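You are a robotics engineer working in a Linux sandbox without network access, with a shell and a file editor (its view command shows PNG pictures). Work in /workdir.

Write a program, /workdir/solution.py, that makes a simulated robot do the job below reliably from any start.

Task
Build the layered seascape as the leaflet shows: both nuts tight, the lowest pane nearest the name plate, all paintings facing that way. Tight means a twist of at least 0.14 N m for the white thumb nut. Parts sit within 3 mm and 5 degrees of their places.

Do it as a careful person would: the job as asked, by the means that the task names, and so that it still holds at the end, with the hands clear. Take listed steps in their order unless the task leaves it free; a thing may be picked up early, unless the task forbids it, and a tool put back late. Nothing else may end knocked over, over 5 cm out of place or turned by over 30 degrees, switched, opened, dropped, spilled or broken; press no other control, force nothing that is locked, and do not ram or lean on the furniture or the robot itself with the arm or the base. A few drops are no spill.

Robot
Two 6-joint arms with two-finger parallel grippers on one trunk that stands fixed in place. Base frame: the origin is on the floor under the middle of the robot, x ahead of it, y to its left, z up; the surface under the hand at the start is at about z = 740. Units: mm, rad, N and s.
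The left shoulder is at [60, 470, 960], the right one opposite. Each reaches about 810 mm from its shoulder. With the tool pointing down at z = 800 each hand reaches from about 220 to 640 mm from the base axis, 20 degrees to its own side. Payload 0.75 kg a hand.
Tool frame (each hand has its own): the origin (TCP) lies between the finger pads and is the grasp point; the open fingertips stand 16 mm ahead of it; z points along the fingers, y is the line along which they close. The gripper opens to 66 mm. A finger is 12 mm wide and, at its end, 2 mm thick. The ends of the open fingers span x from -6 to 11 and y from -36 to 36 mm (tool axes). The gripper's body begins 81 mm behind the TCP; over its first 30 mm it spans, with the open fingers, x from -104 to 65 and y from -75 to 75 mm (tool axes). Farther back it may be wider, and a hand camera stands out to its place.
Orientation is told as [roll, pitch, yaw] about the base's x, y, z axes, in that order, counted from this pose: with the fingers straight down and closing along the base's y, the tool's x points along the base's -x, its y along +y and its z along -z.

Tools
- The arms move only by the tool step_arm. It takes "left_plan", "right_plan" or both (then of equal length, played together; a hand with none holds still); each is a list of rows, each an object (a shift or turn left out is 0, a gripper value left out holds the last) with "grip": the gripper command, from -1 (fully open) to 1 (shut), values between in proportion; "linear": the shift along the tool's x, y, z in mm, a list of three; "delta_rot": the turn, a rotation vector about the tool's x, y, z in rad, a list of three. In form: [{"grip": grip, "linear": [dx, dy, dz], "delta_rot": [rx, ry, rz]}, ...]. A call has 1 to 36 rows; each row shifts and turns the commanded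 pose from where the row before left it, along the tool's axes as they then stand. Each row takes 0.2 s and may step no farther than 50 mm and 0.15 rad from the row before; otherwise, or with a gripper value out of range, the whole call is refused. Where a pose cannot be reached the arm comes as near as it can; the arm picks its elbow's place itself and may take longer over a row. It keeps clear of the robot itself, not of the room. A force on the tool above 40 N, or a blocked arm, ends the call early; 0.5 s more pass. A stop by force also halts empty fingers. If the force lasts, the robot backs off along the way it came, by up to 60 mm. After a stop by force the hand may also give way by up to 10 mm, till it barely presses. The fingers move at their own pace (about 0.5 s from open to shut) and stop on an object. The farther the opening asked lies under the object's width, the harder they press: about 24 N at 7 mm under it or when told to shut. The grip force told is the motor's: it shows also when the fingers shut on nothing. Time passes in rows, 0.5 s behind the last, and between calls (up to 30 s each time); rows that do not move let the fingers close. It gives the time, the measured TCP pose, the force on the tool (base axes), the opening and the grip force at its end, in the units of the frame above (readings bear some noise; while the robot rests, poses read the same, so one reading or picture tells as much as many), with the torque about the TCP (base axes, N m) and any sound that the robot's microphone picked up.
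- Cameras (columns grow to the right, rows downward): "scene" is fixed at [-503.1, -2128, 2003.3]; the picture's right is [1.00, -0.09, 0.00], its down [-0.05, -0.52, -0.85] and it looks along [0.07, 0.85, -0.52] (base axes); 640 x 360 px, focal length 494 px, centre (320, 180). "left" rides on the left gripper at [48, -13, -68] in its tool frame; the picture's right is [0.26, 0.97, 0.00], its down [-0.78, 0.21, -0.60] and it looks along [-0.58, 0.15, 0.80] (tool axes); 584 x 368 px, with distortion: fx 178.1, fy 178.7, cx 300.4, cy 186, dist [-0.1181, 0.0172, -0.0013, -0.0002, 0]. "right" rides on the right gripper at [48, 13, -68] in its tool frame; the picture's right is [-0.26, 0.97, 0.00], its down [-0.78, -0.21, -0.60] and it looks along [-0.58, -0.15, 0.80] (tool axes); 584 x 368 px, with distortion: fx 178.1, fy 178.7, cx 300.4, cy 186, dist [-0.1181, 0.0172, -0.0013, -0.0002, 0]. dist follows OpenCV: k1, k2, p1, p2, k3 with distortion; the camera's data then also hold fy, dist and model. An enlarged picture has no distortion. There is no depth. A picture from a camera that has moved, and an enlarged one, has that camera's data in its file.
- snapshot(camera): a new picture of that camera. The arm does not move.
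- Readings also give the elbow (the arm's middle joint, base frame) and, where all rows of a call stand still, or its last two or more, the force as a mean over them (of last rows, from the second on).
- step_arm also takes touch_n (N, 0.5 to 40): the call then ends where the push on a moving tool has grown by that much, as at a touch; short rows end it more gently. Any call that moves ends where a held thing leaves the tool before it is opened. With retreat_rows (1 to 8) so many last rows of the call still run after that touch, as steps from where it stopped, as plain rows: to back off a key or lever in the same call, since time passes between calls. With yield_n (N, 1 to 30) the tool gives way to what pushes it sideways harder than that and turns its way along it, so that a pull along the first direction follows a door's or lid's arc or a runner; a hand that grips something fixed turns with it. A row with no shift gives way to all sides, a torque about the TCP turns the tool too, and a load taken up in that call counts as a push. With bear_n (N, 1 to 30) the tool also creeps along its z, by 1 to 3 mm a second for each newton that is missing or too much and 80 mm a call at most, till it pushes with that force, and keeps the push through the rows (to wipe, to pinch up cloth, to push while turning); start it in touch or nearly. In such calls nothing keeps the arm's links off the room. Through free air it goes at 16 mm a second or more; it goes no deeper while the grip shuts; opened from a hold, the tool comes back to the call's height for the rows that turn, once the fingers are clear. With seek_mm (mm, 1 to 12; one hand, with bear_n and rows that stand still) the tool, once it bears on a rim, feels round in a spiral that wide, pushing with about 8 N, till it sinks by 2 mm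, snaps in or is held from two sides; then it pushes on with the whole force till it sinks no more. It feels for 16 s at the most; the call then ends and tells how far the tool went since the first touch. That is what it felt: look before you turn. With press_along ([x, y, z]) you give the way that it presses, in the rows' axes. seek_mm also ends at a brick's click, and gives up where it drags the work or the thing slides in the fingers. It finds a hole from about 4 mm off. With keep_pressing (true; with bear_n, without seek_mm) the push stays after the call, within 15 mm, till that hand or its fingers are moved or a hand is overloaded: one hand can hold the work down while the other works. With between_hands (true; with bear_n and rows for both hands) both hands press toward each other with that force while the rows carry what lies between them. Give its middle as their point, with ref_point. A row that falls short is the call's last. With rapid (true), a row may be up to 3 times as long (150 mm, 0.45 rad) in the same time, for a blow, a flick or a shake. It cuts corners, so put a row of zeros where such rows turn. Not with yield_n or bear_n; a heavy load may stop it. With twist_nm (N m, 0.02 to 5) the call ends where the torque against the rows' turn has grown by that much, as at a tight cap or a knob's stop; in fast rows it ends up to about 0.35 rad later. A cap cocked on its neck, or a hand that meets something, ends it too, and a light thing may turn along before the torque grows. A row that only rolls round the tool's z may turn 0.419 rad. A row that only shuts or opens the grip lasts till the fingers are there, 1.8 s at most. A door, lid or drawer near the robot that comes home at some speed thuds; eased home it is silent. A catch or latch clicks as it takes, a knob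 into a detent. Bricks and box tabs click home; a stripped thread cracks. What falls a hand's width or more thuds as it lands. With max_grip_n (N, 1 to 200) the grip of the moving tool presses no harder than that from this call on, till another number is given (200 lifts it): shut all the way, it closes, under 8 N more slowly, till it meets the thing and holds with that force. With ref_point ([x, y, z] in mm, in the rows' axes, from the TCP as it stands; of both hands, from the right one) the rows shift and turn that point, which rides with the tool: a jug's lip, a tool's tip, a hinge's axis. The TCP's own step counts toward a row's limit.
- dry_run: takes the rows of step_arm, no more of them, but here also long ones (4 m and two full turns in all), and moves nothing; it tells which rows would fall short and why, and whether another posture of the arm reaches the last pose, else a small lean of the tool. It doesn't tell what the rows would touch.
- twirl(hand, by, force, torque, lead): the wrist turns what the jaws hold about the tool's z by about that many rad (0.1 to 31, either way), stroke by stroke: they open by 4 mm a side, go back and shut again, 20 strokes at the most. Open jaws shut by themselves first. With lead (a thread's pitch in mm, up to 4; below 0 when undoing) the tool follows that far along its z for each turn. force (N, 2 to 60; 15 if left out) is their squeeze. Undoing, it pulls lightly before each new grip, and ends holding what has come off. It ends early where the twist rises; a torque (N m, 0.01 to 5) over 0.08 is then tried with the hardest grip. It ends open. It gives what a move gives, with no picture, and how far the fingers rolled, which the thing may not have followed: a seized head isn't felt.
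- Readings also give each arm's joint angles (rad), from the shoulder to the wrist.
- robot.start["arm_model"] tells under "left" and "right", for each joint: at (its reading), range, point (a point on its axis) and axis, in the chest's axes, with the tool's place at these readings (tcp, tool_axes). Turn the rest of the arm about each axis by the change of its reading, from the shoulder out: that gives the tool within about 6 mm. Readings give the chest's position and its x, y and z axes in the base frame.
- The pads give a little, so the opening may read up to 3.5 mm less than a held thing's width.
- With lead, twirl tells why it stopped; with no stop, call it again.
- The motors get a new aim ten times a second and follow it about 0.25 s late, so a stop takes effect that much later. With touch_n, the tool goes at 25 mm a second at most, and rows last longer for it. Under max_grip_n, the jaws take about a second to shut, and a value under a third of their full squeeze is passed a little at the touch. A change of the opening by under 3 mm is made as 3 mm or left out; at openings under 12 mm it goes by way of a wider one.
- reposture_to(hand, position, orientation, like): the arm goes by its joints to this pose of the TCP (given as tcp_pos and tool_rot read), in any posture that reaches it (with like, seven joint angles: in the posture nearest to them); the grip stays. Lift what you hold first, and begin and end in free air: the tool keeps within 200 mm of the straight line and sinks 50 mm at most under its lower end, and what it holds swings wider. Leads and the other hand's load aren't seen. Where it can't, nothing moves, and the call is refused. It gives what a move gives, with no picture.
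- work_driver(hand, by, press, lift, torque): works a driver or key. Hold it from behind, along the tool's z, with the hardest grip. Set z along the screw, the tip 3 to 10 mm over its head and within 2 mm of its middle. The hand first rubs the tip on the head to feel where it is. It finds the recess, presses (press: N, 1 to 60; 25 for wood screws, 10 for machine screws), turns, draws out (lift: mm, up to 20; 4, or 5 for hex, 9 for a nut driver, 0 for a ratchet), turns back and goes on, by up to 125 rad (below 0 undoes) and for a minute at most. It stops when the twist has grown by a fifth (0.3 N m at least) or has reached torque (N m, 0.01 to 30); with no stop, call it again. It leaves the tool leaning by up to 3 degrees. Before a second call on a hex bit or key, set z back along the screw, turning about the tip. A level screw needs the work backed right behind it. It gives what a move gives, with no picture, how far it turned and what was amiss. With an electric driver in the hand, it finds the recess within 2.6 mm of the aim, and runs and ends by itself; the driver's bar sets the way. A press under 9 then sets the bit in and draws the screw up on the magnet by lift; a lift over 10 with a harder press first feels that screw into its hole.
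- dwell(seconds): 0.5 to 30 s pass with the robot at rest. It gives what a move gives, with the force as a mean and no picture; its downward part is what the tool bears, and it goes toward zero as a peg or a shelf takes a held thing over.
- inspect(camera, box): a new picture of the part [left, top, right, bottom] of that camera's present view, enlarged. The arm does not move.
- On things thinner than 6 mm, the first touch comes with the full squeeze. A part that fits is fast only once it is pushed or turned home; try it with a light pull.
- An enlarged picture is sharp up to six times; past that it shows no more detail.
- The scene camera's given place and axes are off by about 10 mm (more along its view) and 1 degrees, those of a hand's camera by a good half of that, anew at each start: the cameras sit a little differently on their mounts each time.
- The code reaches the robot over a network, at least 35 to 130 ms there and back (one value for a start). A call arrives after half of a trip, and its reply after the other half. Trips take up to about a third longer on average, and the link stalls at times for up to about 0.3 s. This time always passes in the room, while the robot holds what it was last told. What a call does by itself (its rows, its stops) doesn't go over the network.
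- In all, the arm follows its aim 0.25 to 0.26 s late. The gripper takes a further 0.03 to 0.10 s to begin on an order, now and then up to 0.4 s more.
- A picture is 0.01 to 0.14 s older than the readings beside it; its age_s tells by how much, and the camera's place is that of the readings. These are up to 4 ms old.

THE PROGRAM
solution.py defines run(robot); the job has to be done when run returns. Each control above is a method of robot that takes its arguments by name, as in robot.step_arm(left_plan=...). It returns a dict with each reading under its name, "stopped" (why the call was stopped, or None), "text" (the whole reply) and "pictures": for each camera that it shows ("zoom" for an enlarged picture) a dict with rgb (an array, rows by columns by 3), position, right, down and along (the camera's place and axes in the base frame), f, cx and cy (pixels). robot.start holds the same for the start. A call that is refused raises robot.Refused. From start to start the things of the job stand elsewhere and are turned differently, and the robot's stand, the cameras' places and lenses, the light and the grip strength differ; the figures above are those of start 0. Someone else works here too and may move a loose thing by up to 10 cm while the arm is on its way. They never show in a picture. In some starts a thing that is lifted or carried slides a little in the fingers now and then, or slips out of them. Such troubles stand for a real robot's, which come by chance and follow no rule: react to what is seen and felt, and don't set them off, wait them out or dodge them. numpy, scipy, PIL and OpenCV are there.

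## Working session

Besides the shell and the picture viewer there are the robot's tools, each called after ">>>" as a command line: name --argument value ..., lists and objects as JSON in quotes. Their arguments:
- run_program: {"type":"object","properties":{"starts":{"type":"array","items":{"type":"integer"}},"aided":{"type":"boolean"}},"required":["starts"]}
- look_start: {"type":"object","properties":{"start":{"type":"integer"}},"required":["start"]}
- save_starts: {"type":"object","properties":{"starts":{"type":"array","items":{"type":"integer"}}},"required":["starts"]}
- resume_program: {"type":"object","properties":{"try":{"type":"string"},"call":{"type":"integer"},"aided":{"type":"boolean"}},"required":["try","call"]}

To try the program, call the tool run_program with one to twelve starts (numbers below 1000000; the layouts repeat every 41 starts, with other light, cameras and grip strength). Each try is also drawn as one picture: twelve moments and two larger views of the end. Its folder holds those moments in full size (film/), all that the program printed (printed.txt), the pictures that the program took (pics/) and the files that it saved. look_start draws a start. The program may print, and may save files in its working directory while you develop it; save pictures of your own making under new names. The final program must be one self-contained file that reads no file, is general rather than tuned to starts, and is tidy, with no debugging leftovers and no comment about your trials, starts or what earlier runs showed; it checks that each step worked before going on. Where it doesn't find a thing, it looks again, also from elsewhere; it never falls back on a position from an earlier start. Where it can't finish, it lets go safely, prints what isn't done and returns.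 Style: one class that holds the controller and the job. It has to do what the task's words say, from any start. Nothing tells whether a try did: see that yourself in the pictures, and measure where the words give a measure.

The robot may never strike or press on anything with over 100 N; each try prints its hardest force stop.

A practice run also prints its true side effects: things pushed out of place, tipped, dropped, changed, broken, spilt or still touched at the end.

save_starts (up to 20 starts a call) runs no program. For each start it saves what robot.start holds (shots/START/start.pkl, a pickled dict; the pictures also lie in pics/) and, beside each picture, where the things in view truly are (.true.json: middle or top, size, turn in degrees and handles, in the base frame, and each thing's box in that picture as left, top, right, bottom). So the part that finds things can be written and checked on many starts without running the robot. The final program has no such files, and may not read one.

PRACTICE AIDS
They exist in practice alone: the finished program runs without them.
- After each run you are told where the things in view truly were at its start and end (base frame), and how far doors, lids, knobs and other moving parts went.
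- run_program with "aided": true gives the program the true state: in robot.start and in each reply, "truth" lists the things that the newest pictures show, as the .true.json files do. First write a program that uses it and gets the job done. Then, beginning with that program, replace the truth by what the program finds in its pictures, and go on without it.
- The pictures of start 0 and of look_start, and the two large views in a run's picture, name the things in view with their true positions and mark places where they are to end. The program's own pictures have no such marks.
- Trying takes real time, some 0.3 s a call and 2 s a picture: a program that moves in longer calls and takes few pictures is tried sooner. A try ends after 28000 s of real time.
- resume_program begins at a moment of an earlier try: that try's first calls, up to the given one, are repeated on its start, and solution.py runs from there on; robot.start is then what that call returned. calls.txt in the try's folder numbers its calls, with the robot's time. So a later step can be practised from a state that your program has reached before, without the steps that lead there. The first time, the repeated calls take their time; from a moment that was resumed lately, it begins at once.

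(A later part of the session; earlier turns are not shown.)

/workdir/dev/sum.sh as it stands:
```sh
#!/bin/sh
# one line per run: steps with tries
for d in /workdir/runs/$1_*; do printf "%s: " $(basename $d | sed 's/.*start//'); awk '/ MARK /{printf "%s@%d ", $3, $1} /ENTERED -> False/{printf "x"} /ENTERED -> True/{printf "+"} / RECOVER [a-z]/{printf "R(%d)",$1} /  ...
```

>>> run_program --starts '[474,475,476,477,478,479,480,481,482,483,484,485]' --aided true

```text
start 474: the program ran to its end; ended at 891 s after 499 calls; force stops 0; side effects: none; picture: runs/037_start474/film.png
truly, at the start (base frame, mm): seascape base middle [502.0, 53.0, 778.0], turned -96.0 degrees; light bar middle [333.0, 48.0, 758.0], turned 1.0 degrees; notched rail middle [370.0, 205.0, 763.0], turned 100.0 degrees; notched rail middle [497.0, -88.0, 763.0], turned -89.0 degrees; sand pane middle [360.0, -227.0, 775.0], turned -89.0 degrees; surf pane middle [332.0, 323.0, 781.0], turned -89.0 degrees; wave pane middle [470.0, -224.0, 787.0], turned -89.0 degrees; boat pane middle [417.0, 325.0, 793.0], turned -89.0 degrees; lighthouse pane middle [502.0, 326.0, 799.0], turned -89.0 degrees; hill pane middle [585.0, -242.0, 805.0], turned -89.0 degrees; sunset pane middle [594.0, 349.0, 811.0], turned -89.0 degrees; white thumb nut middle [311.0, -163.0, 759.0], turned 100.0 degrees; white thumb nut middle [389.0, 319.0, 759.0], turned -93.0 degrees; seascape board middle [553.0, 53.0, 751.0], turned -89.0 degrees; seascape leaflet middle [725.0, 56.0, 883.0], turned -89.0 degrees
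truly, at the end (base frame, mm): seascape base middle [408.0, 46.0, 778.0], turned -98.0 degrees; light bar middle [408.0, 47.0, 771.0], turned 82.0 degrees; notched rail middle [417.0, 112.0, 785.0], turned 82.0 degrees; notched rail middle [400.0, -18.0, 785.0], turned -98.0 degrees; sand pane middle [343.0, 55.0, 806.0], turned -98.0 degrees; surf pane middle [364.0, 53.0, 812.0], turned -97.0 degrees; wave pane middle [386.0, 49.0, 818.0], turned -98.0 degrees; boat pane middle [408.0, 46.0, 824.0], turned -97.0 degrees; lighthouse pane middle [430.0, 44.0, 830.0], turned -97.0 degrees; hill pane middle [452.0, 41.0, 836.0], turned -97.0 degrees; sunset pane middle [474.0, 38.0, 842.0], turned -98.0 degrees; white thumb nut middle [398.0, -24.0, 807.0], turned -72.0 degrees; white thumb nut middle [417.0, 117.0, 807.0], turned 43.0 degrees; teal t-shirt middle [473.0, -570.0, 770.0], its own corners (two of the hem, then the upper outer ends) [[396.0, -549.0, 742.0], [462.0, -599.0, 745.0], [461.0, -656.0, 741.0], [418.0, -481.0, 741.0]], the middle of its top edge [572.0, -595.0, 749.0], 18% lying open; blue glass block middle [575.0, 528.0, 751.0], turned 75.0 degrees
A nut is tight: the twist on it has reached 0.36 N m.
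A nut is tight: the twist on it has reached 0.33 N m.

start 475: the program ran to its end; ended at 1211 s after 666 calls; force stops 0; side effects: none; picture: runs/037_start475/film.png
truly, at the start (base frame, mm): seascape base middle [433.0, 40.0, 778.0], turned 90.0 degrees; light bar middle [434.0, 278.0, 758.0], turned -10.0 degrees; notched rail middle [545.0, 169.0, 763.0], turned 90.0 degrees; notched rail middle [515.0, -133.0, 763.0], turned 85.0 degrees; sand pane middle [405.0, -245.0, 775.0], turned -90.0 degrees; surf pane middle [390.0, 305.0, 781.0], turned -90.0 degrees; wave pane middle [515.0, -245.0, 787.0], turned -90.0 degrees; boat pane middle [475.0, 305.0, 793.0], turned -90.0 degrees; lighthouse pane middle [560.0, 305.0, 799.0], turned -90.0 degrees; hill pane middle [630.0, -265.0, 805.0], turned -90.0 degrees; sunset pane middle [652.0, 325.0, 811.0], turned -90.0 degrees; white thumb nut middle [564.0, -221.0, 759.0], turned 149.0 degrees; white thumb nut middle [421.0, 167.0, 759.0], turned -38.0 degrees; seascape board middle [605.0, 30.0, 751.0], turned -90.0 degrees; seascape leaflet middle [777.0, 30.0, 883.0], turned -90.0 degrees
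truly, at the end (base frame, mm): seascape base middle [432.0, 24.0, 778.0], turned -108.0 degrees; light bar middle [432.0, 24.0, 771.0], turned 72.0 degrees; notched rail middle [411.0, -38.0, 785.0], turned -108.0 degrees; notched rail middle [452.0, 86.0, 785.0], turned 72.0 degrees; sand pane middle [369.0, 44.0, 806.0], turned -108.0 degrees; surf pane middle [390.0, 38.0, 812.0], turned -108.0 degrees; wave pane middle [411.0, 31.0, 818.0], turned -108.0 degrees; boat pane middle [432.0, 24.0, 824.0], turned -108.0 degrees; lighthouse pane middle [453.0, 17.0, 830.0], turned -108.0 degrees; hill pane middle [474.0, 10.0, 836.0], turned -108.0 degrees; sunset pane middle [495.0, 3.0, 842.0], turned -108.0 degrees; white thumb nut middle [410.0, -44.0, 807.0], turned 153.0 degrees; white thumb nut middle [455.0, 92.0, 807.0], turned 133.0 degrees; teal t-shirt middle [524.0, -620.0, 770.0], its own corners (two of the hem, then the upper outer ends) [[446.0, -599.0, 742.0], [512.0, -649.0, 745.0], [511.0, -706.0, 741.0], [468.0, -531.0, 741.0]], the middle of its top edge [622.0, -645.0, 749.0], 18% lying open; blue glass block middle [625.0, 478.0, 751.0], turned 75.0 degrees
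A nut is tight: the twist on it has reached 0.32 N m.
A nut is tight: the twist on it has reached 0.31 N m.

start 476: the program ran to its end; ended at 907 s after 499 calls; force stops 0; side effects: none; picture: runs/037_start476/film.png
truly, at the start (base frame, mm): seascape base middle [483.0, 19.0, 778.0], turned -90.0 degrees; light bar middle [334.0, 83.0, 758.0], turned 171.0 degrees; notched rail middle [494.0, 158.0, 763.0], turned 90.0 degrees; notched rail middle [493.0, -120.0, 763.0], turned -90.0 degrees; sand pane middle [353.0, -256.0, 775.0], turned -90.0 degrees; surf pane middle [339.0, 294.0, 781.0], turned -90.0 degrees; wave pane middle [463.0, -256.0, 787.0], turned -90.0 degrees; boat pane middle [424.0, 294.0, 793.0], turned -90.0 degrees; lighthouse pane middle [509.0, 294.0, 799.0], turned -90.0 degrees; hill pane middle [578.0, -276.0, 805.0], turned -90.0 degrees; sunset pane middle [601.0, 314.0, 811.0], turned -90.0 degrees; white thumb nut middle [361.0, -146.0, 759.0], turned -128.0 degrees; white thumb nut middle [293.0, -59.0, 759.0], turned -101.0 degrees; seascape board middle [553.0, 19.0, 751.0], turned -90.0 degrees; seascape leaflet middle [725.0, 19.0, 883.0], turned -90.0 degrees
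truly, at the end (base frame, mm): seascape base middle [391.0, 15.0, 778.0], turned -90.0 degrees; light bar middle [391.0, 15.0, 771.0], turned 91.0 degrees; notched rail middle [390.0, 80.0, 785.0], turned 90.0 degrees; notched rail middle [392.0, -51.0, 785.0], turned -90.0 degrees; sand pane middle [325.0, 14.0, 806.0], turned -89.0 degrees; surf pane middle [347.0, 15.0, 812.0], turned -89.0 degrees; wave pane middle [369.0, 14.0, 818.0], turned -89.0 degrees; boat pane middle [391.0, 15.0, 824.0], turned -89.0 degrees; lighthouse pane middle [413.0, 15.0, 830.0], turned -89.0 degrees; hill pane middle [435.0, 15.0, 836.0], turned -89.0 degrees; sunset pane middle [457.0, 15.0, 842.0], turned -89.0 degrees; white thumb nut middle [392.0, -57.0, 807.0], turned -29.0 degrees; white thumb nut middle [390.0, 86.0, 807.0], turned 29.0 degrees; blue glass block middle [575.0, 478.0, 751.0], turned 75.0 degrees; teal t-shirt middle [474.0, -620.0, 770.0], its own corners (two of the hem, then the upper outer ends) [[396.0, -599.0, 742.0], [462.0, -649.0, 745.0], [461.0, -706.0, 741.0], [418.0, -531.0, 741.0]], the middle of its top edge [572.0, -645.0, 749.0], 18% lying open
A nut is tight: the twist on it has reached 0.31 N m.
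A nut is tight: the twist on it has reached 0.37 N m.

start 477: the program ran to its end; ended at 848 s after 468 calls; force stops 0; side effects: none; picture: runs/037_start477/film.png
truly, at the start (base frame, mm): seascape base middle [529.0, 21.0, 778.0], turned -90.0 degrees; light bar middle [344.0, -61.0, 758.0], turned -2.0 degrees; notched rail middle [538.0, 161.0, 763.0], turned 90.0 degrees; notched rail middle [540.0, -118.0, 763.0], turned -90.0 degrees; sand pane middle [402.0, -255.0, 775.0], turned -90.0 degrees; surf pane middle [382.0, 295.0, 781.0], turned -90.0 degrees; wave pane middle [512.0, -254.0, 787.0], turned -90.0 degrees; boat pane middle [467.0, 296.0, 793.0], turned -90.0 degrees; lighthouse pane middle [552.0, 297.0, 799.0], turned -90.0 degrees; hill pane middle [627.0, -273.0, 805.0], turned -90.0 degrees; sunset pane middle [644.0, 317.0, 811.0], turned -90.0 degrees; white thumb nut middle [430.0, -193.0, 759.0], turned 27.0 degrees; white thumb nut middle [416.0, 177.0, 759.0], turned -94.0 degrees; seascape board middle [599.0, 22.0, 751.0], turned -90.0 degrees
truly, at the end (base frame, mm): seascape base middle [434.0, 7.0, 778.0], turned -91.0 degrees; light bar middle [435.0, 7.0, 771.0], turned 89.0 degrees; notched rail middle [436.0, 72.0, 785.0], turned 89.0 degrees; notched rail middle [434.0, -59.0, 785.0], turned -91.0 degrees; sand pane middle [369.0, 8.0, 806.0], turned -91.0 degrees; surf pane middle [391.0, 8.0, 812.0], turned -91.0 degrees; wave pane middle [413.0, 7.0, 818.0], turned -91.0 degrees; boat pane middle [435.0, 7.0, 824.0], turned -91.0 degrees; lighthouse pane middle [456.0, 6.0, 830.0], turned -91.0 degrees; hill pane middle [479.0, 6.0, 836.0], turned -91.0 degrees; sunset pane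 middle [501.0, 5.0, 842.0], turned -91.0 degrees; white thumb nut middle [433.0, -65.0, 807.0], turned -164.0 degrees; white thumb nut middle [436.0, 78.0, 807.0], turned 86.0 degrees; teal t-shirt middle [524.0, -620.0, 770.0], its own corners (two of the hem, then the upper outer ends) [[446.0, -599.0, 742.0], [512.0, -649.0, 745.0], [511.0, -706.0, 741.0], [468.0, -531.0, 741.0]], the middle of its top edge [622.0, -645.0, 749.0], 18% lying open; blue glass block middle [625.0, 478.0, 751.0], turned 75.0 degrees
A nut is tight: the twist on it has reached 0.36 N m.
A nut is tight: the twist on it has reached 0.33 N m.

start 478: the program ran to its end; ended at 928 s after 558 calls; force stops 0; side effects: none; picture: runs/037_start478/film.png
truly, at the start (base frame, mm): seascape base middle [479.0, -18.0, 778.0], turned -89.0 degrees; light bar middle [329.0, -19.0, 758.0], turned 1.0 degrees; notched rail middle [488.0, 122.0, 763.0], turned 91.0 degrees; notched rail middle [491.0, -157.0, 763.0], turned -89.0 degrees; sand pane middle [353.0, -294.0, 775.0], turned -89.0 degrees; surf pane middle [331.0, 256.0, 781.0], turned -89.0 degrees; wave pane middle [463.0, -293.0, 787.0], turned -89.0 degrees; boat pane middle [416.0, 257.0, 793.0], turned -89.0 degrees; lighthouse pane middle [501.0, 258.0, 799.0], turned -89.0 degrees; hill pane middle [578.0, -312.0, 805.0], turned -89.0 degrees; sunset pane middle [594.0, 279.0, 811.0], turned -89.0 degrees; white thumb nut middle [655.0, -257.0, 759.0], turned 132.0 degrees; white thumb nut middle [359.0, 333.0, 759.0], turned -98.0 degrees; seascape board middle [549.0, -17.0, 751.0], turned -89.0 degrees; seascape leaflet middle [721.0, -15.0, 883.0], turned -89.0 degrees; teal t-shirt middle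 [473.0, -670.0, 770.0], its own corners (two of the hem, then the upper outer ends) [[396.0, -649.0, 742.0], [462.0, -699.0, 745.0], [461.0, -756.0, 741.0], [418.0, -581.0, 741.0]], the middle of its top edge [572.0, -695.0, 749.0], 18% lying open
truly, at the end (base frame, mm): seascape base middle [384.0, 1.0, 778.0], turned -91.0 degrees; light bar middle [384.0, 0.0, 771.0], turned -90.0 degrees; notched rail middle [385.0, 66.0, 785.0], turned 89.0 degrees; notched rail middle [384.0, -65.0, 785.0], turned -90.0 degrees; sand pane middle [318.0, 1.0, 806.0], turned -90.0 degrees; surf pane middle [340.0, 1.0, 812.0], turned -90.0 degrees; wave pane middle [362.0, 0.0, 818.0], turned -90.0 degrees; boat pane middle [384.0, 1.0, 824.0], turned -90.0 degrees; lighthouse pane middle [407.0, 0.0, 830.0], turned -90.0 degrees; hill pane middle [428.0, 0.0, 836.0], turned -90.0 degrees; sunset pane middle [451.0, 0.0, 842.0], turned -91.0 degrees; white thumb nut middle [384.0, -71.0, 807.0], turned -1.0 degrees; white thumb nut middle [385.0, 72.0, 807.0], turned -18.0 degrees; blue glass block middle [575.0, 428.0, 751.0], turned 75.0 degrees; green glass block middle [572.0, 543.0, 751.0], turned -15.0 degrees; teal t-shirt middle [473.0, -670.0, 770.0], its own corners (two of the hem, then the upper outer ends) [[396.0, -649.0, 742.0], [462.0, -699.0, 745.0], [461.0, -756.0, 741.0], [418.0, -581.0, 741.0]], the middle of its top edge [572.0, -695.0, 749.0], 18% lying open
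A nut is tight: the twist on it has reached 0.29 N m.
A nut is tight: the twist on it has reached 0.27 N m.

start 479: the program ran to its end; ended at 832 s after 493 calls; force stops 0; side effects: none; picture: runs/037_start479/film.png
truly, at the start (base frame, mm): seascape base middle [445.0, 130.0, 778.0], turned -87.0 degrees; light bar middle [277.0, 155.0, 758.0], turned -175.0 degrees; notched rail middle [452.0, 289.0, 763.0], turned 109.0 degrees; notched rail middle [462.0, -9.0, 763.0], turned -87.0 degrees; sand pane middle [329.0, -151.0, 775.0], turned -87.0 degrees; surf pane middle [287.0, 398.0, 781.0], turned -87.0 degrees; wave pane middle [439.0, -146.0, 787.0], turned -87.0 degrees; boat pane middle [372.0, 402.0, 793.0], turned -87.0 degrees; lighthouse pane middle [457.0, 406.0, 799.0], turned -87.0 degrees; hill pane middle [554.0, -160.0, 805.0], turned -87.0 degrees; sunset pane middle [549.0, 430.0, 811.0], turned -87.0 degrees; white thumb nut middle [394.0, -119.0, 759.0], turned -136.0 degrees; white thumb nut middle [303.0, 17.0, 759.0], turned 60.0 degrees; seascape board middle [515.0, 133.0, 751.0], turned -87.0 degrees; seascape leaflet middle [687.0, 141.0, 883.0], turned -87.0 degrees
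truly, at the end (base frame, mm): seascape base middle [378.0, 57.0, 778.0], turned -90.0 degrees; light bar middle [377.0, 57.0, 771.0], turned 90.0 degrees; notched rail middle [377.0, 122.0, 785.0], turned 90.0 degrees; notched rail middle [378.0, -8.0, 785.0], turned -90.0 degrees; sand pane middle [312.0, 57.0, 806.0], turned -90.0 degrees; surf pane middle [334.0, 57.0, 812.0], turned -90.0 degrees; wave pane middle [355.0, 57.0, 818.0], turned -90.0 degrees; boat pane middle [377.0, 57.0, 824.0], turned -90.0 degrees; lighthouse pane middle [400.0, 57.0, 830.0], turned -90.0 degrees; hill pane middle [422.0, 57.0, 836.0], turned -90.0 degrees; sunset pane middle [444.0, 57.0, 842.0], turned -90.0 degrees; white thumb nut middle [378.0, -15.0, 807.0], turned -132.0 degrees; white thumb nut middle [378.0, 128.0, 807.0], turned 130.0 degrees; teal t-shirt middle [423.0, -520.0, 770.0], its own corners (two of the hem, then the upper outer ends) [[346.0, -499.0, 742.0], [412.0, -549.0, 745.0], [411.0, -606.0, 741.0], [368.0, -431.0, 741.0]], the middle of its top edge [522.0, -545.0, 749.0], 18% lying open; seascape board middle [515.0, 133.0, 751.0], turned -87.0 degrees; blue glass block middle [525.0, 578.0, 751.0], turned 75.0 degrees
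A nut is tight: the twist on it has reached 0.36 N m.
A nut is tight: the twist on it has reached 0.42 N m.

start 480: the program ran to its end; ended at 905 s after 504 calls; force stops 0; side effects: none; picture: runs/037_start480/film.png
truly, at the start (base frame, mm): seascape base middle [485.0, -20.0, 778.0], turned -90.0 degrees; light bar middle [330.0, -57.0, 758.0], turned -4.0 degrees; notched rail middle [495.0, 119.0, 763.0], turned 90.0 degrees; notched rail middle [495.0, -159.0, 763.0], turned -90.0 degrees; sand pane middle [355.0, -295.0, 775.0], turned -90.0 degrees; surf pane middle [340.0, 255.0, 781.0], turned -90.0 degrees; wave pane middle [465.0, -295.0, 787.0], turned -90.0 degrees; boat pane middle [425.0, 255.0, 793.0], turned -90.0 degrees; lighthouse pane middle [510.0, 255.0, 799.0], turned -90.0 degrees; hill pane middle [580.0, -315.0, 805.0], turned -90.0 degrees; sunset pane middle [603.0, 275.0, 811.0], turned -90.0 degrees; white thumb nut middle [437.0, -255.0, 759.0], turned -5.0 degrees; white thumb nut middle [456.0, 372.0, 749.0], turned 35.0 degrees; seascape board middle [555.0, -20.0, 751.0], turned -90.0 degrees; seascape leaflet middle [727.0, -20.0, 883.0], turned -90.0 degrees
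truly, at the end (base frame, mm): seascape base middle [393.0, 5.0, 778.0], turned -95.0 degrees; light bar middle [393.0, 5.0, 771.0], turned -95.0 degrees; notched rail middle [400.0, 70.0, 785.0], turned 85.0 degrees; notched rail middle [388.0, -60.0, 785.0], turned -95.0 degrees; sand pane middle [328.0, 11.0, 806.0], turned -95.0 degrees; surf pane middle [350.0, 9.0, 812.0], turned -95.0 degrees; wave pane middle [372.0, 7.0, 818.0], turned -95.0 degrees; boat pane middle [394.0, 5.0, 824.0], turned -95.0 degrees; lighthouse pane middle [415.0, 3.0, 830.0], turned -95.0 degrees; hill pane middle [437.0, 1.0, 836.0], turned -95.0 degrees; sunset pane middle [459.0, -1.0, 842.0], turned -95.0 degrees; white thumb nut middle [387.0, -66.0, 807.0], turned -132.0 degrees; white thumb nut middle [400.0, 76.0, 807.0], turned -141.0 degrees; blue glass block middle [575.0, 428.0, 751.0], turned 75.0 degrees; green glass block middle [572.0, 543.0, 751.0], turned -15.0 degrees; blue glass block middle [658.0, 427.0, 751.0], turned -100.0 degrees
A nut is tight: the twist on it has reached 0.38 N m.
A nut is tight: the twist on it has reached 0.33 N m.

start 481: the program ran to its end; ended at 637 s after 394 calls; force stops 0; side effects: sea rail0 is still touched; sea rail0 does not stay where it was left; picture: runs/037_start481/film.png
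truly, at the start (base frame, mm): seascape base middle [435.0, -20.0, 778.0], turned -90.0 degrees; light bar middle [307.0, -62.0, 758.0], turned -173.0 degrees; notched rail middle [445.0, 119.0, 763.0], turned 90.0 degrees; notched rail middle [445.0, -159.0, 763.0], turned -90.0 degrees; sand pane middle [305.0, -295.0, 775.0], turned -90.0 degrees; surf pane middle [290.0, 255.0, 781.0], turned -90.0 degrees; wave pane middle [415.0, -295.0, 787.0], turned -90.0 degrees; boat pane middle [375.0, 255.0, 793.0], turned -90.0 degrees; lighthouse pane middle [460.0, 255.0, 799.0], turned -90.0 degrees; hill pane middle [530.0, -315.0, 805.0], turned -90.0 degrees; sunset pane middle [553.0, 275.0, 811.0], turned -90.0 degrees; white thumb nut middle [271.0, 172.0, 759.0], turned -92.0 degrees; white thumb nut middle [401.0, 322.0, 759.0], turned -5.0 degrees; seascape board middle [505.0, -20.0, 751.0], turned -90.0 degrees
truly, at the end (base frame, mm): seascape base middle [438.0, -21.0, 778.0], turned -89.0 degrees; light bar middle [438.0, -20.0, 771.0], turned -89.0 degrees; notched rail middle [390.0, 44.0, 834.0], turned 91.0 degrees; notched rail middle [438.0, -86.0, 785.0], turned -90.0 degrees; sand pane middle [305.0, -295.0, 775.0], turned -90.0 degrees; surf pane middle [290.0, 255.0, 781.0], turned -90.0 degrees; wave pane middle [415.0, -295.0, 787.0], turned -90.0 degrees; boat pane middle [375.0, 255.0, 793.0], turned -90.0 degrees; lighthouse pane middle [460.0, 255.0, 799.0], turned -90.0 degrees; hill pane middle [530.0, -315.0, 805.0], turned -90.0 degrees; sunset pane middle [555.0, 275.0, 811.0], turned -90.0 degrees; white thumb nut middle [401.0, 322.0, 759.0], turned -5.0 degrees; seascape board middle [505.0, -20.0, 751.0], turned -90.0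 degrees; seascape leaflet middle [677.0, -20.0, 883.0], turned -90.0 degrees; teal t-shirt middle [423.0, -670.0, 770.0], its own corners (two of the hem, then the upper outer ends) [[346.0, -649.0, 742.0], [412.0, -699.0, 745.0], [411.0, -756.0, 741.0], [368.0, -581.0, 741.0]], the middle of its top edge [522.0, -695.0, 749.0], 18% lying open; blue glass block middle [525.0, 428.0, 751.0], turned 75.0 degrees
Traceback (most recent call last):
  File "solution.py", line 941, in call
    reply = getattr(self.robot, control)(**arguments)
  File "solution.py", line 2163, in f
    if r.get('t',0)>s.limit: raise KeyboardInterrupt('dev time limit')
                             ^^^^^^^^^^^^^^^^^^^^^^^^^^^^^^^^^^^^^^^^^
KeyboardInterrupt: dev time limit

start 482: the program ran to its end; ended at 870 s after 486 calls; force stops 0; side effects: none; picture: runs/037_start482/film.png
truly, at the start (base frame, mm): seascape base middle [450.0, 29.0, 778.0], turned -87.0 degrees; light bar middle [300.0, 22.0, 758.0], turned 3.0 degrees; notched rail middle [453.0, 168.0, 763.0], turned 93.0 degrees; notched rail middle [622.0, -293.0, 763.0], turned -13.0 degrees; sand pane middle [332.0, -252.0, 775.0], turned -87.0 degrees; surf pane middle [293.0, 297.0, 781.0], turned -87.0 degrees; wave pane middle [442.0, -247.0, 787.0], turned -87.0 degrees; boat pane middle [377.0, 301.0, 793.0], turned -87.0 degrees; lighthouse pane middle [462.0, 305.0, 799.0], turned -87.0 degrees; hill pane middle [558.0, -262.0, 805.0], turned -87.0 degrees; sunset pane middle [554.0, 329.0, 811.0], turned -87.0 degrees; white thumb nut middle [323.0, -163.0, 759.0], turned 15.0 degrees; white thumb nut middle [288.0, 136.0, 759.0], turned -158.0 degrees; seascape board middle [520.0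, 32.0, 751.0], turned -87.0 degrees; seascape leaflet middle [691.0, 40.0, 883.0], turned -87.0 degrees
truly, at the end (base frame, mm): seascape base middle [389.0, 9.0, 778.0], turned -89.0 degrees; light bar middle [389.0, 9.0, 771.0], turned 91.0 degrees; notched rail middle [387.0, 74.0, 785.0], turned 91.0 degrees; notched rail middle [391.0, -56.0, 785.0], turned -89.0 degrees; sand pane middle [323.0, 7.0, 806.0], turned -89.0 degrees; surf pane middle [345.0, 8.0, 812.0], turned -89.0 degrees; wave pane middle [367.0, 8.0, 818.0], turned -89.0 degrees; boat pane middle [389.0, 9.0, 824.0], turned -88.0 degrees; lighthouse pane middle [411.0, 9.0, 830.0], turned -88.0 degrees; hill pane middle [433.0, 10.0, 836.0], turned -89.0 degrees; sunset pane middle [455.0, 11.0, 842.0], turned -88.0 degrees; white thumb nut middle [391.0, -62.0, 807.0], turned 114.0 degrees; white thumb nut middle [387.0, 80.0, 807.0], turned -161.0 degrees; blue glass block middle [525.0, 478.0, 751.0], turned 75.0 degrees; teal t-shirt middle [423.0, -620.0, 770.0], its own corners (two of the hem, then the upper outer ends) [[346.0, -599.0, 742.0], [412.0, -649.0, 745.0], [411.0, -706.0, 741.0], [368.0, -531.0, 741.0]], the middle of its top edge [522.0, -645.0, 749.0], 18% lying open; green glass block middle [522.0, 593.0, 751.0], turned -15.0 degrees
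A nut is tight: the twist on it has reached 0.32 N m.
A nut is tight: the twist on it has reached 0.38 N m.

start 483: the program ran to its end; ended at 995 s after 550 calls; force stops 0; side effects: none; picture: runs/037_start483/film.png
truly, at the start (base frame, mm): seascape base middle [539.0, -33.0, 778.0], turned -89.0 degrees; light bar middle [405.0, -62.0, 758.0], turned -1.0 degrees; notched rail middle [547.0, 106.0, 763.0], turned 91.0 degrees; notched rail middle [551.0, -172.0, 763.0], turned -89.0 degrees; sand pane middle [413.0, -310.0, 775.0], turned -89.0 degrees; surf pane middle [390.0, 240.0, 781.0], turned -89.0 degrees; wave pane middle [523.0, -308.0, 787.0], turned -89.0 degrees; boat pane middle [475.0, 241.0, 793.0], turned -89.0 degrees; lighthouse pane middle [560.0, 242.0, 799.0], turned -89.0 degrees; hill pane middle [639.0, -327.0, 805.0], turned -89.0 degrees; sunset pane middle [652.0, 264.0, 811.0], turned -89.0 degrees; white thumb nut middle [598.0, -289.0, 759.0], turned 10.0 degrees; white thumb nut middle [543.0, 341.0, 759.0], turned 24.0 degrees; seascape board middle [609.0, -32.0, 751.0], turned -89.0 degrees
truly, at the end (base frame, mm): seascape base middle [433.0, -5.0, 778.0], turned -91.0 degrees; light bar middle [432.0, -5.0, 771.0], turned -91.0 degrees; notched rail middle [433.0, 60.0, 785.0], turned 89.0 degrees; notched rail middle [432.0, -70.0, 785.0], turned -91.0 degrees; sand pane middle [367.0, -4.0, 806.0], turned -90.0 degrees; surf pane middle [389.0, -5.0, 812.0], turned -90.0 degrees; wave pane middle [411.0, -5.0, 818.0], turned -91.0 degrees; boat pane middle [433.0, -5.0, 824.0], turned -90.0 degrees; lighthouse pane middle [455.0, -5.0, 830.0], turned -90.0 degrees; hill pane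 middle [477.0, -6.0, 836.0], turned -91.0 degrees; sunset pane middle [499.0, -6.0, 842.0], turned -90.0 degrees; white thumb nut middle [432.0, -77.0, 807.0], turned 107.0 degrees; white thumb nut middle [433.0, 66.0, 807.0], turned -157.0 degrees
A nut is tight: the twist on it has reached 0.33 N m.
A nut is tight: the twist on it has reached 0.30 N m.

start 484: the program ran to its end; ended at 835 s after 478 calls; force stops 0; side effects: none; picture: runs/037_start484/film.png
truly, at the start (base frame, mm): seascape base middle [481.0, -24.0, 778.0], turned -90.0 degrees; light bar middle [331.0, -25.0, 758.0], turned 0.0 degrees; notched rail middle [490.0, 116.0, 763.0], turned 90.0 degrees; notched rail middle [492.0, -163.0, 763.0], turned -90.0 degrees; sand pane middle [353.0, -300.0, 775.0], turned -90.0 degrees; surf pane middle [334.0, 250.0, 781.0], turned -90.0 degrees; wave pane middle [463.0, -299.0, 787.0], turned -90.0 degrees; boat pane middle [419.0, 251.0, 793.0], turned -90.0 degrees; lighthouse pane middle [504.0, 252.0, 799.0], turned -90.0 degrees; hill pane middle [578.0, -318.0, 805.0], turned -90.0 degrees; sunset pane middle [596.0, 272.0, 811.0], turned -90.0 degrees; white thumb nut middle [288.0, -135.0, 759.0], turned 156.0 degrees; white thumb nut middle [294.0, 270.0, 759.0], turned 30.0 degrees; seascape board middle [551.0, -23.0, 751.0], turned -90.0 degrees; seascape leaflet middle [723.0, -22.0, 883.0], turned -90.0 degrees
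truly, at the end (base frame, mm): seascape base middle [385.0, -7.0, 778.0], turned -92.0 degrees; light bar middle [385.0, -8.0, 771.0], turned -92.0 degrees; notched rail middle [387.0, 58.0, 785.0], turned 87.0 degrees; notched rail middle [382.0, -73.0, 785.0], turned -92.0 degrees; sand pane middle [319.0, -4.0, 806.0], turned -92.0 degrees; surf pane middle [341.0, -6.0, 812.0], turned -92.0 degrees; wave pane middle [363.0, -7.0, 818.0], turned -92.0 degrees; boat pane middle [385.0, -8.0, 824.0], turned -92.0 degrees; lighthouse pane middle [407.0, -9.0, 830.0], turned -92.0 degrees; hill pane middle [429.0, -9.0, 836.0], turned -92.0 degrees; sunset pane middle [451.0, -10.0, 842.0], turned -92.0 degrees; white thumb nut middle [382.0, -79.0, 807.0], turned -58.0 degrees; white thumb nut middle [388.0, 64.0, 807.0], turned 116.0 degrees; blue glass block middle [575.0, 428.0, 751.0], turned 75.0 degrees; green glass block middle [572.0, 543.0, 751.0], turned -15.0 degrees; blue glass block middle [658.0, 427.0, 751.0], turned -100.0 degrees
A nut is tight: the twist on it has reached 0.31 N m.
A nut is tight: the twist on it has reached 0.37 N m.

start 485: the program ran to its end; ended at 939 s after 508 calls; force stops 0; side effects: none; picture: runs/037_start485/film.png
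truly, at the start (base frame, mm): seascape base middle [479.0, 23.0, 778.0], turned -90.0 degrees; light bar middle [329.0, 22.0, 758.0], turned 0.0 degrees; notched rail middle [488.0, 162.0, 763.0], turned 90.0 degrees; notched rail middle [427.0, -147.0, 763.0], turned 84.0 degrees; sand pane middle [351.0, -253.0, 775.0], turned -90.0 degrees; surf pane middle [332.0, 297.0, 781.0], turned -90.0 degrees; wave pane middle [461.0, -252.0, 787.0], turned -90.0 degrees; boat pane middle [417.0, 297.0, 793.0], turned -90.0 degrees; lighthouse pane middle [502.0, 298.0, 799.0], turned -90.0 degrees; hill pane middle [576.0, -271.0, 805.0], turned -90.0 degrees; sunset pane middle [594.0, 319.0, 811.0], turned -90.0 degrees; white thumb nut middle [531.0, -237.0, 759.0], turned 8.0 degrees; white thumb nut middle [453.0, 212.0, 759.0], turned 172.0 degrees; seascape board middle [549.0, 23.0, 751.0], turned -90.0 degrees; seascape leaflet middle [721.0, 25.0, 883.0], turned -90.0 degrees
truly, at the end (base frame, mm): seascape base middle [383.0, 27.0, 778.0], turned -94.0 degrees; light bar middle [383.0, 27.0, 771.0], turned 86.0 degrees; notched rail middle [389.0, 92.0, 785.0], turned 86.0 degrees; notched rail middle [378.0, -38.0, 785.0], turned -94.0 degrees; sand pane middle [318.0, 32.0, 806.0], turned -94.0 degrees; surf pane middle [340.0, 30.0, 812.0], turned -94.0 degrees; wave pane middle [361.0, 28.0, 818.0], turned -94.0 degrees; boat pane middle [384.0, 27.0, 824.0], turned -94.0 degrees; lighthouse pane middle [405.0, 26.0, 830.0], turned -94.0 degrees; hill pane middle [427.0, 24.0, 836.0], turned -95.0 degrees; sunset pane middle [450.0, 22.0, 842.0], turned -94.0 degrees; white thumb nut middle [378.0, -44.0, 807.0], turned 23.0 degrees; white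 thumb nut middle [389.0, 98.0, 807.0], turned 98.0 degrees; blue glass block middle [575.0, 478.0, 751.0], turned 75.0 degrees; teal t-shirt middle [473.0, -620.0, 770.0], its own corners (two of the hem, then the upper outer ends) [[396.0, -599.0, 742.0], [462.0, -649.0, 745.0], [461.0, -706.0, 741.0], [418.0, -531.0, 741.0]], the middle of its top edge [572.0, -645.0, 749.0], 18% lying open
A nut is tight: the twist on it has reached 0.37 N m.
A nut is tight: the twist on it has reached 0.27 N m.
```

```bash
cd /workdir; sh dev/sum.sh 037; cat dev/lg.sh; awk '/MARK bar/{f=1} f' runs/037_start481/log.txt | grep -v "TRUE" | grep -E "MOUNT|PICK|PLAN|ENTERED|INSERT|see rail|MATCH|SET_DOWN|RECOVER|LOCATE" | cut -c1-190 | head -90
```

```text
474: found@47 +bar@69 ++rails@112 dnear@139 +n+nnuts@288 Lsa(288)+sand@316 Lsu(316)+surf@347 Lwa(347)+wave@376 Lbo(376)+boat@408 Lli(408)+lighthouse@437 Lhi(437)+hill@466 Lsu(466)+sunset@495 true@498 
475: found@46 xxxxxxxx+bar@164 d++rails@225 ddnear@300 +n+nnuts@452 Lsa(452)+sand@480 Lsu(480)+surf@509 Lwa(509)+wave@539 Lbo(539)+boat@570 Lli(570)+lighthouse@599 Lhi(599)+hill@628 Lsu(628)Lba(643)+sunset@662 true@665 
476: found@49 +bar@71 ++rails@115 dnear@142 +n+nnuts@289 Lsa(289)+sand@317 Lsu(317)+surf@348 Lwa(348)+wave@377 Lbo(377)+boat@408 Lli(408)+lighthouse@437 Lhi(437)+hill@466 Lsu(466)+sunset@495 true@498 
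477: found@47 +bar@69 ++rails@114 near@125 +n+nnuts@260 Lsa(260)+sand@288 Lsu(288)+surf@317 Lwa(317)+wave@346 Lbo(346)+boat@377 Lli(377)+lighthouse@406 Lhi(406)+hill@435 Lsu(435)+sunset@464 true@467 
478: found@46 S(55)R(55)Lli(57)+bar@82 ++rails@126 Lhi(126)Lhi(138)dnear@168 +n+nnuts@349 Lsa(349)+sand@378 Lsu(378)+surf@407 Lwa(407)+wave@436 Lbo(436)+boat@467 Lli(467)+lighthouse@496 Lhi(496)+hill@525 Lsu(525)+sunset@554 true@557 
479: found@47 +bar@69 ++rails@111 dnear@137 +n+nnuts@282 Lsa(282)+sand@312 Lsu(312)+surf@342 Lwa(342)+wave@371 Lbo(371)+boat@402 Lli(402)+lighthouse@431 Lhi(431)+hill@460 Lsu(460)+sunset@489 true@492 
480: found@47 +bar@70 ++rails@113 dnear@140 +n+nnuts@296 Lsa(296)+sand@324 Lsu(324)+surf@353 Lwa(353)+wave@382 Lbo(382)+boat@413 Lli(413)+lighthouse@442 Lhi(442)+hill@471 Lsu(471)+sunset@500 true@503 
481: found@56 +bar@77 xxxxxxxxxxdxxxxxxxxxdxxxx
482: found@47 +bar@69 +x+rails@125 near@137 +n+nnuts@278 Lsa(278)+sand@306 Lsu(306)+surf@335 Lwa(335)+wave@364 Lbo(364)+boat@395 Lli(395)+lighthouse@424 Lhi(424)+hill@453 Lsu(453)+sunset@482 true@485 
483: found@46 +bar@69 ++rails@113 dnear@141 +n+nnuts@286 Lsa(286)S(296)R(296)Lsa(298)+sand@333 Lsu(333)+surf@362 Lwa(362)+wave@391 Lbo(391)+boat@422 Lli(422)+lighthouse@452 Lhi(452)+hill@481 Lsu(481)S(492)R(492)Lsu(494)+sunset@546 true@549 
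484: found@46 +bar@68 ++rails@112 near@124 +n+nnuts@266 Lsa(266)+sand@295 Lsu(295)+surf@326 Lwa(326)+wave@355 Lbo(355)+boat@387 Lli(387)+lighthouse@416 Lhi(416)+hill@445 Lsu(445)+sunset@474 true@477 
485: found@48 +bar@70 ++rails@115 dnear@143 +n+nnuts@298 Lsa(298)+sand@327 Lsu(327)+surf@356 Lwa(356)+wave@385 Lbo(385)+boat@417 Lli(417)+lighthouse@446 Lhi(446)+hill@475 Lsu(475)+sunset@504 true@507 
#!/bin/sh
# lg.sh RUN FROM TO [pattern to drop]
awk -v a=$2 -v b=$3 '$1>=a && $1<=b' /workdir/runs/$1/log.txt | grep -v "${4:-TRUE}" | grep -v "  TEXT stopped" | sed -E 's/(miss \[[^]]*\]) \[[^]]*\]/\1/; s/ +/ /g; s/; the commanded.*//' | cut -c1-170
77 MOUNT rail
77 PLAN rail ('right', 0, 0.3, np.float64(49.5), '(-6.8,0.0,24.5|0.0,8.0,0.0)')
77 PICK rail
80   see rail True 0.77/243/1.5 0.77/243/1.0 0.77/243/0.4 moved (-1.3,0.9,-0.3|0.1,0.0,0.1) pose (422.0,-133.2,750.1|0.0,-0.1,-176.2)
80 MATCH rail
80   see rail True 0.77/243/0.2 moved (-0.0,0.0,-0.0|0.0,-0.0,0.0) pose (422.1,-133.3,750.1|0.0,-0.1,-176.1)
80 MATCH -> True
85 PICK -> True
85 INSERT right
87   see rail True 0.79/270/2.5 0.79/271/1.9 0.79/271/0.8 moved (-0.5,-0.1,0.1|0.1,0.0,0.2) pose (-11.9,0.0,23.8|0.2,171.8,-0.0)
89   see rail True 0.79/269/3.4 0.79/268/2.6 0.79/268/1.1 moved (0.2,-0.2,-0.1|0.0,0.0,0.1) pose (-12.1,-0.0,23.8|0.2,171.8,-0.0)
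95 ENTERED right
96   see rail True 0.42/270/2.0 0.75/285/2.8 0.75/285/1.1 moved (0.9,-0.1,1.5|0.1,-4.4,-0.1) pose (-12.8,-0.1,22.1|0.1,167.4,-0.2)
96 ENTERED -> False
98 INSERT -> True
101   see rail True 0.76/216/1.4 0.77/217/0.7 0.77/217/0.2 moved (0.5,0.1,0.4|0.0,0.1,-0.1) pose (-0.3,-65.7,22.1|-0.0,-0.0,179.9)
101 MOUNT -> None
101 MOUNT rail
101 PLAN rail ('left', 0, 2.0, np.float64(49.5), '(-15.2,0.0,24.5|-12.6,0.0,179.6)')
101 PICK rail
106   see rail True 0.80/227/4.1 0.81/228/2.8 0.81/228/1.4 moved (4.9,0.1,1.1|0.3,-0.0,0.6) pose (447.3,138.2,750.2|0.0,0.1,-0.7)
106 MATCH rail
106   see rail True 0.81/228/0.9 moved (0.0,-0.0,-0.0|0.2,0.2,0.0) pose (447.4,138.0,750.2|0.1,0.1,-0.6)
106 MATCH -> True
111 PICK -> True
111 INSERT left
113   see rail True 0.79/249/1.6 0.80/250/1.4 0.81/252/1.4 moved (0.8,0.3,-0.0|0.0,0.3,0.2) pose (12.6,-0.0,26.5|-179.5,0.0,-13.3)
115   see rail True 0.80/250/1.7 0.81/250/1.3 0.81/250/1.2 moved (0.2,0.1,0.1|0.1,-0.1,0.0) pose (12.8,-0.0,26.5|-179.5,0.1,-13.3)
122 ENTERED left
123   see rail False 0.23/256/1.6 0.29/248/1.8 0.52/212/2.8 moved (0.0,0.0,0.0|0.0,-0.0,0.0) pose (12.8,-0.0,26.5|-179.5,0.1,-13.3)
123 ENTERED -> False
126   see rail False 0.22/254/1.1 0.28/252/1.5 0.57/213/2.8 moved (0.0,0.0,0.0|-0.0,-0.0,-0.0) pose (12.8,-0.0,26.5|-179.5,0.1,-13.3)
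128   see rail False 0.22/254/0.6 0.26/249/1.3 0.56/213/2.7 moved (0.0,-0.0,0.0|-0.0,0.0,-0.0) pose (12.8,-0.0,26.5|-179.5,0.1,-13.3)
133 ENTERED left
134   see rail False 0.23/255/1.4 0.27/251/1.8 0.53/212/2.8 moved (-0.0,0.0,0.0|0.0,0.0,0.0) pose (12.8,-0.0,26.5|-179.5,0.1,-13.3)
134 ENTERED -> False
137   see rail False 0.21/251/0.7 0.28/252/1.7 0.54/212/2.8 moved (-0.0,0.0,0.0|0.0,-0.0,-0.0) pose (12.8,-0.0,26.5|-179.5,0.1,-13.3)
139   see rail False 0.23/254/0.4 0.28/249/1.9 0.56/212/2.7 moved (0.0,0.0,0.0|0.0,-0.0,0.0) pose (12.8,-0.0,26.5|-179.5,0.1,-13.3)
144 ENTERED left
145   see rail False 0.22/254/0.9 0.25/248/1.3 0.54/212/2.7 moved (0.0,-0.0,0.0|-0.0,0.0,-0.0) pose (12.8,-0.0,26.5|-179.5,0.1,-13.3)
145 ENTERED -> False
148   see rail False 0.21/253/0.6 0.29/255/1.7 0.57/212/2.7 moved (-0.0,0.0,0.0|0.0,-0.0,-0.0) pose (12.8,-0.0,26.5|-179.5,0.1,-13.3)
150   see rail False 0.22/255/0.8 0.28/250/1.9 0.57/213/2.8 moved (0.0,0.0,0.0|-0.0,0.0,0.0) pose (12.8,-0.0,26.5|-179.5,0.1,-13.3)
155 ENTERED left
156   see rail False 0.22/254/0.6 0.27/253/1.7 0.54/213/2.7 moved (0.0,0.0,0.0|0.0,-0.0,0.0) pose (12.8,-0.0,26.5|-179.5,0.1,-13.3)
156 ENTERED -> False
159   see rail False 0.22/254/1.0 0.29/255/1.7 0.56/213/2.7 moved (-0.0,0.0,0.0|0.0,0.0,0.0) pose (12.8,-0.0,26.5|-179.5,0.1,-13.3)
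161   see rail False 0.22/255/0.5 0.27/245/1.7 0.57/213/2.7 moved (0.0,-0.0,0.0|-0.0,0.0,0.0) pose (12.8,-0.0,26.5|-179.5,0.0,-13.3)
166 ENTERED left
167   see rail False 0.21/252/1.2 0.28/251/1.9 0.53/213/2.7 moved (0.0,0.0,0.0|-0.0,-0.0,0.0) pose (12.8,-0.0,26.5|-179.5,0.0,-13.3)
167 ENTERED -> False
170   see rail False 0.22/254/1.2 0.28/256/1.8 0.57/213/2.7 moved (0.0,-0.0,0.0|-0.0,0.0,-0.0) pose (12.8,-0.0,26.5|-179.5,0.0,-13.3)
172   see rail False 0.23/255/0.4 0.28/250/1.9 0.56/213/2.7 moved (0.0,0.0,0.0|-0.0,0.0,-0.0) pose (12.8,-0.0,26.5|-179.5,0.0,-13.3)
177 ENTERED left
178   see rail False 0.22/256/1.3 0.26/250/1.2 0.55/213/2.7 moved (0.0,0.0,0.0|-0.0,0.0,-0.0) pose (12.8,-0.0,26.5|-179.5,0.0,-13.3)
178 ENTERED -> False
181   see rail False 0.22/255/0.5 0.29/252/1.8 0.57/213/2.8 moved (0.0,0.0,0.0|0.0,-0.0,-0.0) pose (12.8,-0.0,26.5|-179.5,0.0,-13.3)
183   see rail False 0.22/255/1.3 0.28/245/1.9 0.56/213/2.8 moved (0.0,0.0,0.0|0.0,-0.0,-0.0) pose (12.8,-0.0,26.5|-179.5,0.0,-13.3)
188 ENTERED left
189   see rail False 0.22/255/1.5 0.27/253/1.3 0.53/213/2.8 moved (0.0,0.0,0.0|-0.0,-0.0,-0.0) pose (12.8,-0.0,26.5|-179.5,0.0,-13.3)
189 ENTERED -> False
192   see rail False 0.23/255/1.3 0.30/255/1.9 0.57/213/2.8 moved (-0.0,0.0,0.0|0.0,0.0,-0.0) pose (12.8,-0.0,26.5|-179.5,0.0,-13.3)
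194   see rail False 0.22/255/1.0 0.27/249/2.2 0.55/213/2.8 moved (-0.0,0.0,0.0|0.0,0.0,-0.0) pose (12.8,-0.0,26.5|-179.5,0.0,-13.3)
199 ENTERED left
200   see rail False 0.22/253/1.0 0.26/248/1.6 0.55/210/2.8 moved (-0.0,0.0,0.0|0.0,-0.0,0.0) pose (12.8,-0.0,26.5|-179.5,0.0,-13.3)
200 ENTERED -> False
203   see rail False 0.22/254/1.1 0.27/251/1.6 0.57/210/2.8 moved (0.0,0.0,0.0|0.0,-0.0,-0.0) pose (12.8,-0.0,26.5|-179.5,0.0,-13.3)
205   see rail False 0.21/254/0.8 0.28/243/2.1 0.56/213/2.8 moved (-0.0,0.0,0.0|-0.0,-0.0,-0.0) pose (12.8,-0.0,26.5|-179.5,0.0,-13.3)
210 ENTERED left
211   see rail False 0.21/254/2.0 0.26/252/1.4 0.53/210/2.8 moved (0.0,-0.0,0.0|-0.0,-0.0,0.0) pose (12.8,-0.0,26.5|-179.5,0.0,-13.2)
211 ENTERED -> False
212 INSERT -> False
212 SET_DOWN left
214   see rail False 0.19/255/1.7 0.24/247/1.7 0.55/211/2.8 moved (-0.0,-0.0,-0.0|-0.0,-0.0,-0.0) pose (12.8,-0.0,26.5|-179.5,0.0,-13.2)
219   see rail True 0.81/230/1.8 0.81/230/1.6 0.81/230/0.9 moved (3.0,-1.2,1.0|-0.0,-0.1,-0.4) pose (449.0,137.4,750.2|0.1,0.2,-0.9)
219 SET_DOWN -> None
219 PLAN rail ('left', 0, 0.8, np.float64(49.5), '(-17.4,0.0,23.0|-37.4,0.0,176.1)')
219 PICK rail
222   see rail True 0.81/252/1.2 0.81/252/0.9 0.82/252/0.7 moved (0.4,0.8,0.4|0.2,0.0,0.1) pose (449.0,137.5,750.2|0.1,0.2,-0.9)
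222 MATCH rail
222   see rail True 0.82/252/0.4 moved (-0.0,0.0,0.1|0.1,0.0,0.0) pose (449.0,137.4,750.3|0.2,0.2,-0.9)
222 MATCH -> True
227 PICK -> True
227 INSERT left
229   see rail True 0.83/288/1.5 0.83/288/1.1 0.83/288/0.8 moved (0.3,-0.0,0.7|0.1,-0.0,-0.1) pose (7.7,0.0,26.1|-176.1,-0.1,-37.5)
231   see rail True 0.82/287/2.0 0.83/286/1.5 0.83/286/1.0 moved (-0.1,0.1,-0.1|0.0,-0.0,-0.0) pose (7.5,-0.0,26.2|-176.1,-0.1,-37.5)
237 ENTERED left
238   see rail False 0.20/288/0.5 0.28/290/2.4 0.53/257/2.8 moved (-0.0,0.0,0.0|0.0,0.0,0.0) pose (7.5,-0.0,26.2|-176.1,-0.1,-37.5)
238 ENTERED -> False
241   see rail False 0.22/288/1.0 0.30/276/3.0 0.55/256/2.7 moved (0.0,0.0,0.0|-0.0,-0.0,0.0) pose (7.5,-0.0,26.2|-176.1,-0.1,-37.4)
```

```bash
cd /workdir && sh dev/lg.sh 037_start481 101 128 "XXXX" | grep -v "TRUE \(sand\|surf\|wave\|boat\|lighth\|hill\|sunset\|white\|teal\|blue\|green\)" | cut -c1-200; ls runs/037_start481/ov1[012]*
```

```text
101 TRUE seascape base [436.0, -19.0, 778.0] yaw -89.0 z [750.0, 806.0] tilt=0
101 TRUE light bar [436.0, -19.0, 771.0] yaw -89.0 z [763.0, 779.0] tilt=0
101 TRUE notched rail [436.0, -85.0, 785.0] yaw -89.0 z [772.0, 798.0] tilt=0
101 see base True 0.91/135/1.9 0.91/135/1.0 0.91/135/0.5 moved (-0.1,-0.9,0.3|-0.0,0.0,0.2) pose (404.6,5.6,749.9|0.3,0.0,4.7)
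101 see rail True 0.76/216/1.4 0.77/217/0.7 0.77/217/0.2 moved (0.5,0.1,0.4|0.0,0.1,-0.1) pose (-0.3,-65.7,22.1|-0.0,-0.0,179.9)
101 REVIEW -> None
101 PLACE -> None
101 MOUNT -> None
101 MOUNT rail
101 STAGE rail
101 PLAN rail ('left', 0, 2.0, np.float64(49.5), '(-15.2,0.0,24.5|-12.6,0.0,179.6)')
101 STAGE -> ..
101 PICK rail
101 TAKE_HOLD rail
102 travel right True [ 300. -330. 1000.] miss [-2. 0.38 0.71]
105 travel left True [431.33 138.94 809.7 ] miss [ 0.27 -1.82 -1.2 ]
106 see rail True 0.80/227/4.1 0.81/228/2.8 0.81/228/1.4 moved (4.9,0.1,1.1|0.3,-0.0,0.6) pose (447.3,138.2,750.2|0.0,0.1,-0.7)
106 MATCH rail
106 see rail True 0.81/228/0.9 moved (0.0,-0.0,-0.0|0.2,0.2,0.0) pose (447.4,138.0,750.2|0.1,0.1,-0.6)
106 MATCH -> True
106 DESCEND left
107 glide left True miss [-0.39 -1.53 -1.9 ] F [3.1, -1.6, 5.2] op 50.0 
108 glide left True miss [-1.03 -1.05 -1.06] F [1.8, -3.4, 4.3] op 50.0 
109 glide left True miss [-0.78 -1.16 0.52] F [2.8, -2.8, 3.9] op 50.0 
109 DESCEND -> True
110 grip left 0 -> 32.8 33.4
110 TAKE_HOLD -> True
111 glide left True miss [-0.04 0.41 -1.93] F [-1.2, 1.3, -8.9] op 32.8 in base (53.3,129.0,32.8|0.2,0.2,-5.2)
111 PICK -> True
111 PLACE left
111 INSERT left
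112 travel left True [383.88 69.18 849.61] miss [ 1.02 1.01 -1.47]
113 TRUE notched rail [394.0, 55.0, 836.0] yaw 95.0 z [823.0, 850.0] tilt=0
113 see base True 0.35/310/3.0 0.35/311/2.7 0.62/236/2.7 moved (-7.6,-5.3,-1.9|1.1,-0.0,-4.6) pose (398.2,-1.2,749.2|1.0,-0.0,0.1)
113 see rail True 0.79/249/1.6 0.80/250/1.4 0.81/252/1.4 moved (0.8,0.3,-0.0|0.0,0.3,0.2) pose (12.6,-0.0,26.5|-179.5,0.0,-13.3)
114 glide left True miss [ 0.5 1.06 -0.22] F [-8.8, 13.6, 0.5] op 32.8 in base (0.4,66.6,65.7|-0.1,0.1,-0.0)
115 TRUE notched rail [391.0, 48.0, 827.0] yaw 91.0 z [814.0, 841.0] tilt=1
115 see base True 0.73/290/0.9 0.73/288/0.7 0.73/288/0.5 moved (0.5,-0.4,0.4|0.0,-0.1,0.1) pose (398.4,-1.4,749.2|1.0,-0.1,0.2)
115 see rail True 0.80/250/1.7 0.81/250/1.3 0.81/250/1.2 moved (0.2,0.1,0.1|0.1,-0.1,0.0) pose (12.8,-0.0,26.5|-179.5,0.1,-13.3)
116 glide left True miss [ 1.48 -0.59 0.78] F [-2.9, 5.7, 2.9] op 32.8 in base (1.7,65.0,59.9|-0.1,-0.5,0.1)
117 glide left True miss [ 0.18 -1.17 3.71] F [0.1, -1.0, 7.8] op 32.8 in base (0.3,64.4,53.8|-0.2,-0.2,-0.1)
119 glide left True miss [ 0.81 -0.03 3.67] F [2.0, -0.5, 7.2] op 32.8 in base (0.9,65.7,42.7|-0.1,-0.2,0.5)
121 glide left True miss [-2.11 -1.63 8.89] F [0.1, -6.4, 18.9] op 32.8 in base (-2.0,64.0,39.0|-0.2,-0.4,-0.1)
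122 ENTERED left
123 TRUE seascape base [436.0, -20.0, 778.0] yaw -89.0 z [750.0, 806.0] tilt=0
123 TRUE notched rail [387.0, 44.0, 805.0] yaw 91.0 z [768.0, 843.0] tilt=17
123 see base True 0.75/294/1.7 0.75/294/1.0 0.75/293/0.7 moved (0.8,-0.6,0.0|0.0,-0.0,-0.0) pose (398.8,-2.0,749.3|1.0,-0.0,0.1)
123 see rail False 0.23/256/1.6 0.29/248/1.8 0.52/212/2.8 moved (0.0,0.0,0.0|0.0,-0.0,0.0) pose (12.8,-0.0,26.5|-179.5,0.1,-13.3)
123 ENTERED -> False
124 glide left True miss [-0.97 0.13 -1.63] F [-0.9, 1.2, -8.6] op 32.8 in base (-3.5,63.7,65.4|-0.6,-0.0,-0.2)
125 travel left True [382.08 61.76 849.8 ] miss [-0.89 0.96 -1.96]
126 TRUE notched rail [389.0, 46.0, 840.0] yaw 91.0 z [802.0, 877.0] tilt=17
126 see base True 0.66/295/0.6 0.66/295/0.7 0.66/294/0.5 moved (0.2,0.3,-0.2|0.1,-0.1,0.1) pose (398.8,-1.9,749.3|1.1,-0.0,0.2)
126 see rail False 0.22/254/1.1 0.28/252/1.5 0.57/213/2.8 moved (0.0,0.0,0.0|-0.0,-0.0,-0.0) pose (12.8,-0.0,26.5|-179.5,0.1,-13.3)
127 glide left True miss [ 0.47 -0.69 -0.68] F [-9.9, 15.9, -0.1] op 32.8 in base (0.5,64.9,65.4|-0.1,-0.1,0.3)
128 TRUE notched rail [390.0, 45.0, 832.0] yaw 91.0 z [795.0, 869.0] tilt=17
128 see base True 0.69/302/0.6 0.69/302/0.4 0.69/302/0.4 moved (-0.0,0.1,0.1|0.0,0.0,-0.0) pose (398.7,-1.9,749.3|1.1,-0.0,0.2)
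128 see rail False 0.22/254/0.6 0.26/249/1.3 0.56/213/2.7 moved (0.0,-0.0,0.0|-0.0,0.0,-0.0) pose (12.8,-0.0,26.5|-179.5,0.1,-13.3)
runs/037_start481/ov101.jpg
runs/037_start481/ov106.jpg
runs/037_start481/ov113.jpg
runs/037_start481/ov115.jpg
runs/037_start481/ov123.jpg
runs/037_start481/ov126.jpg
runs/037_start481/ov128.jpg
```

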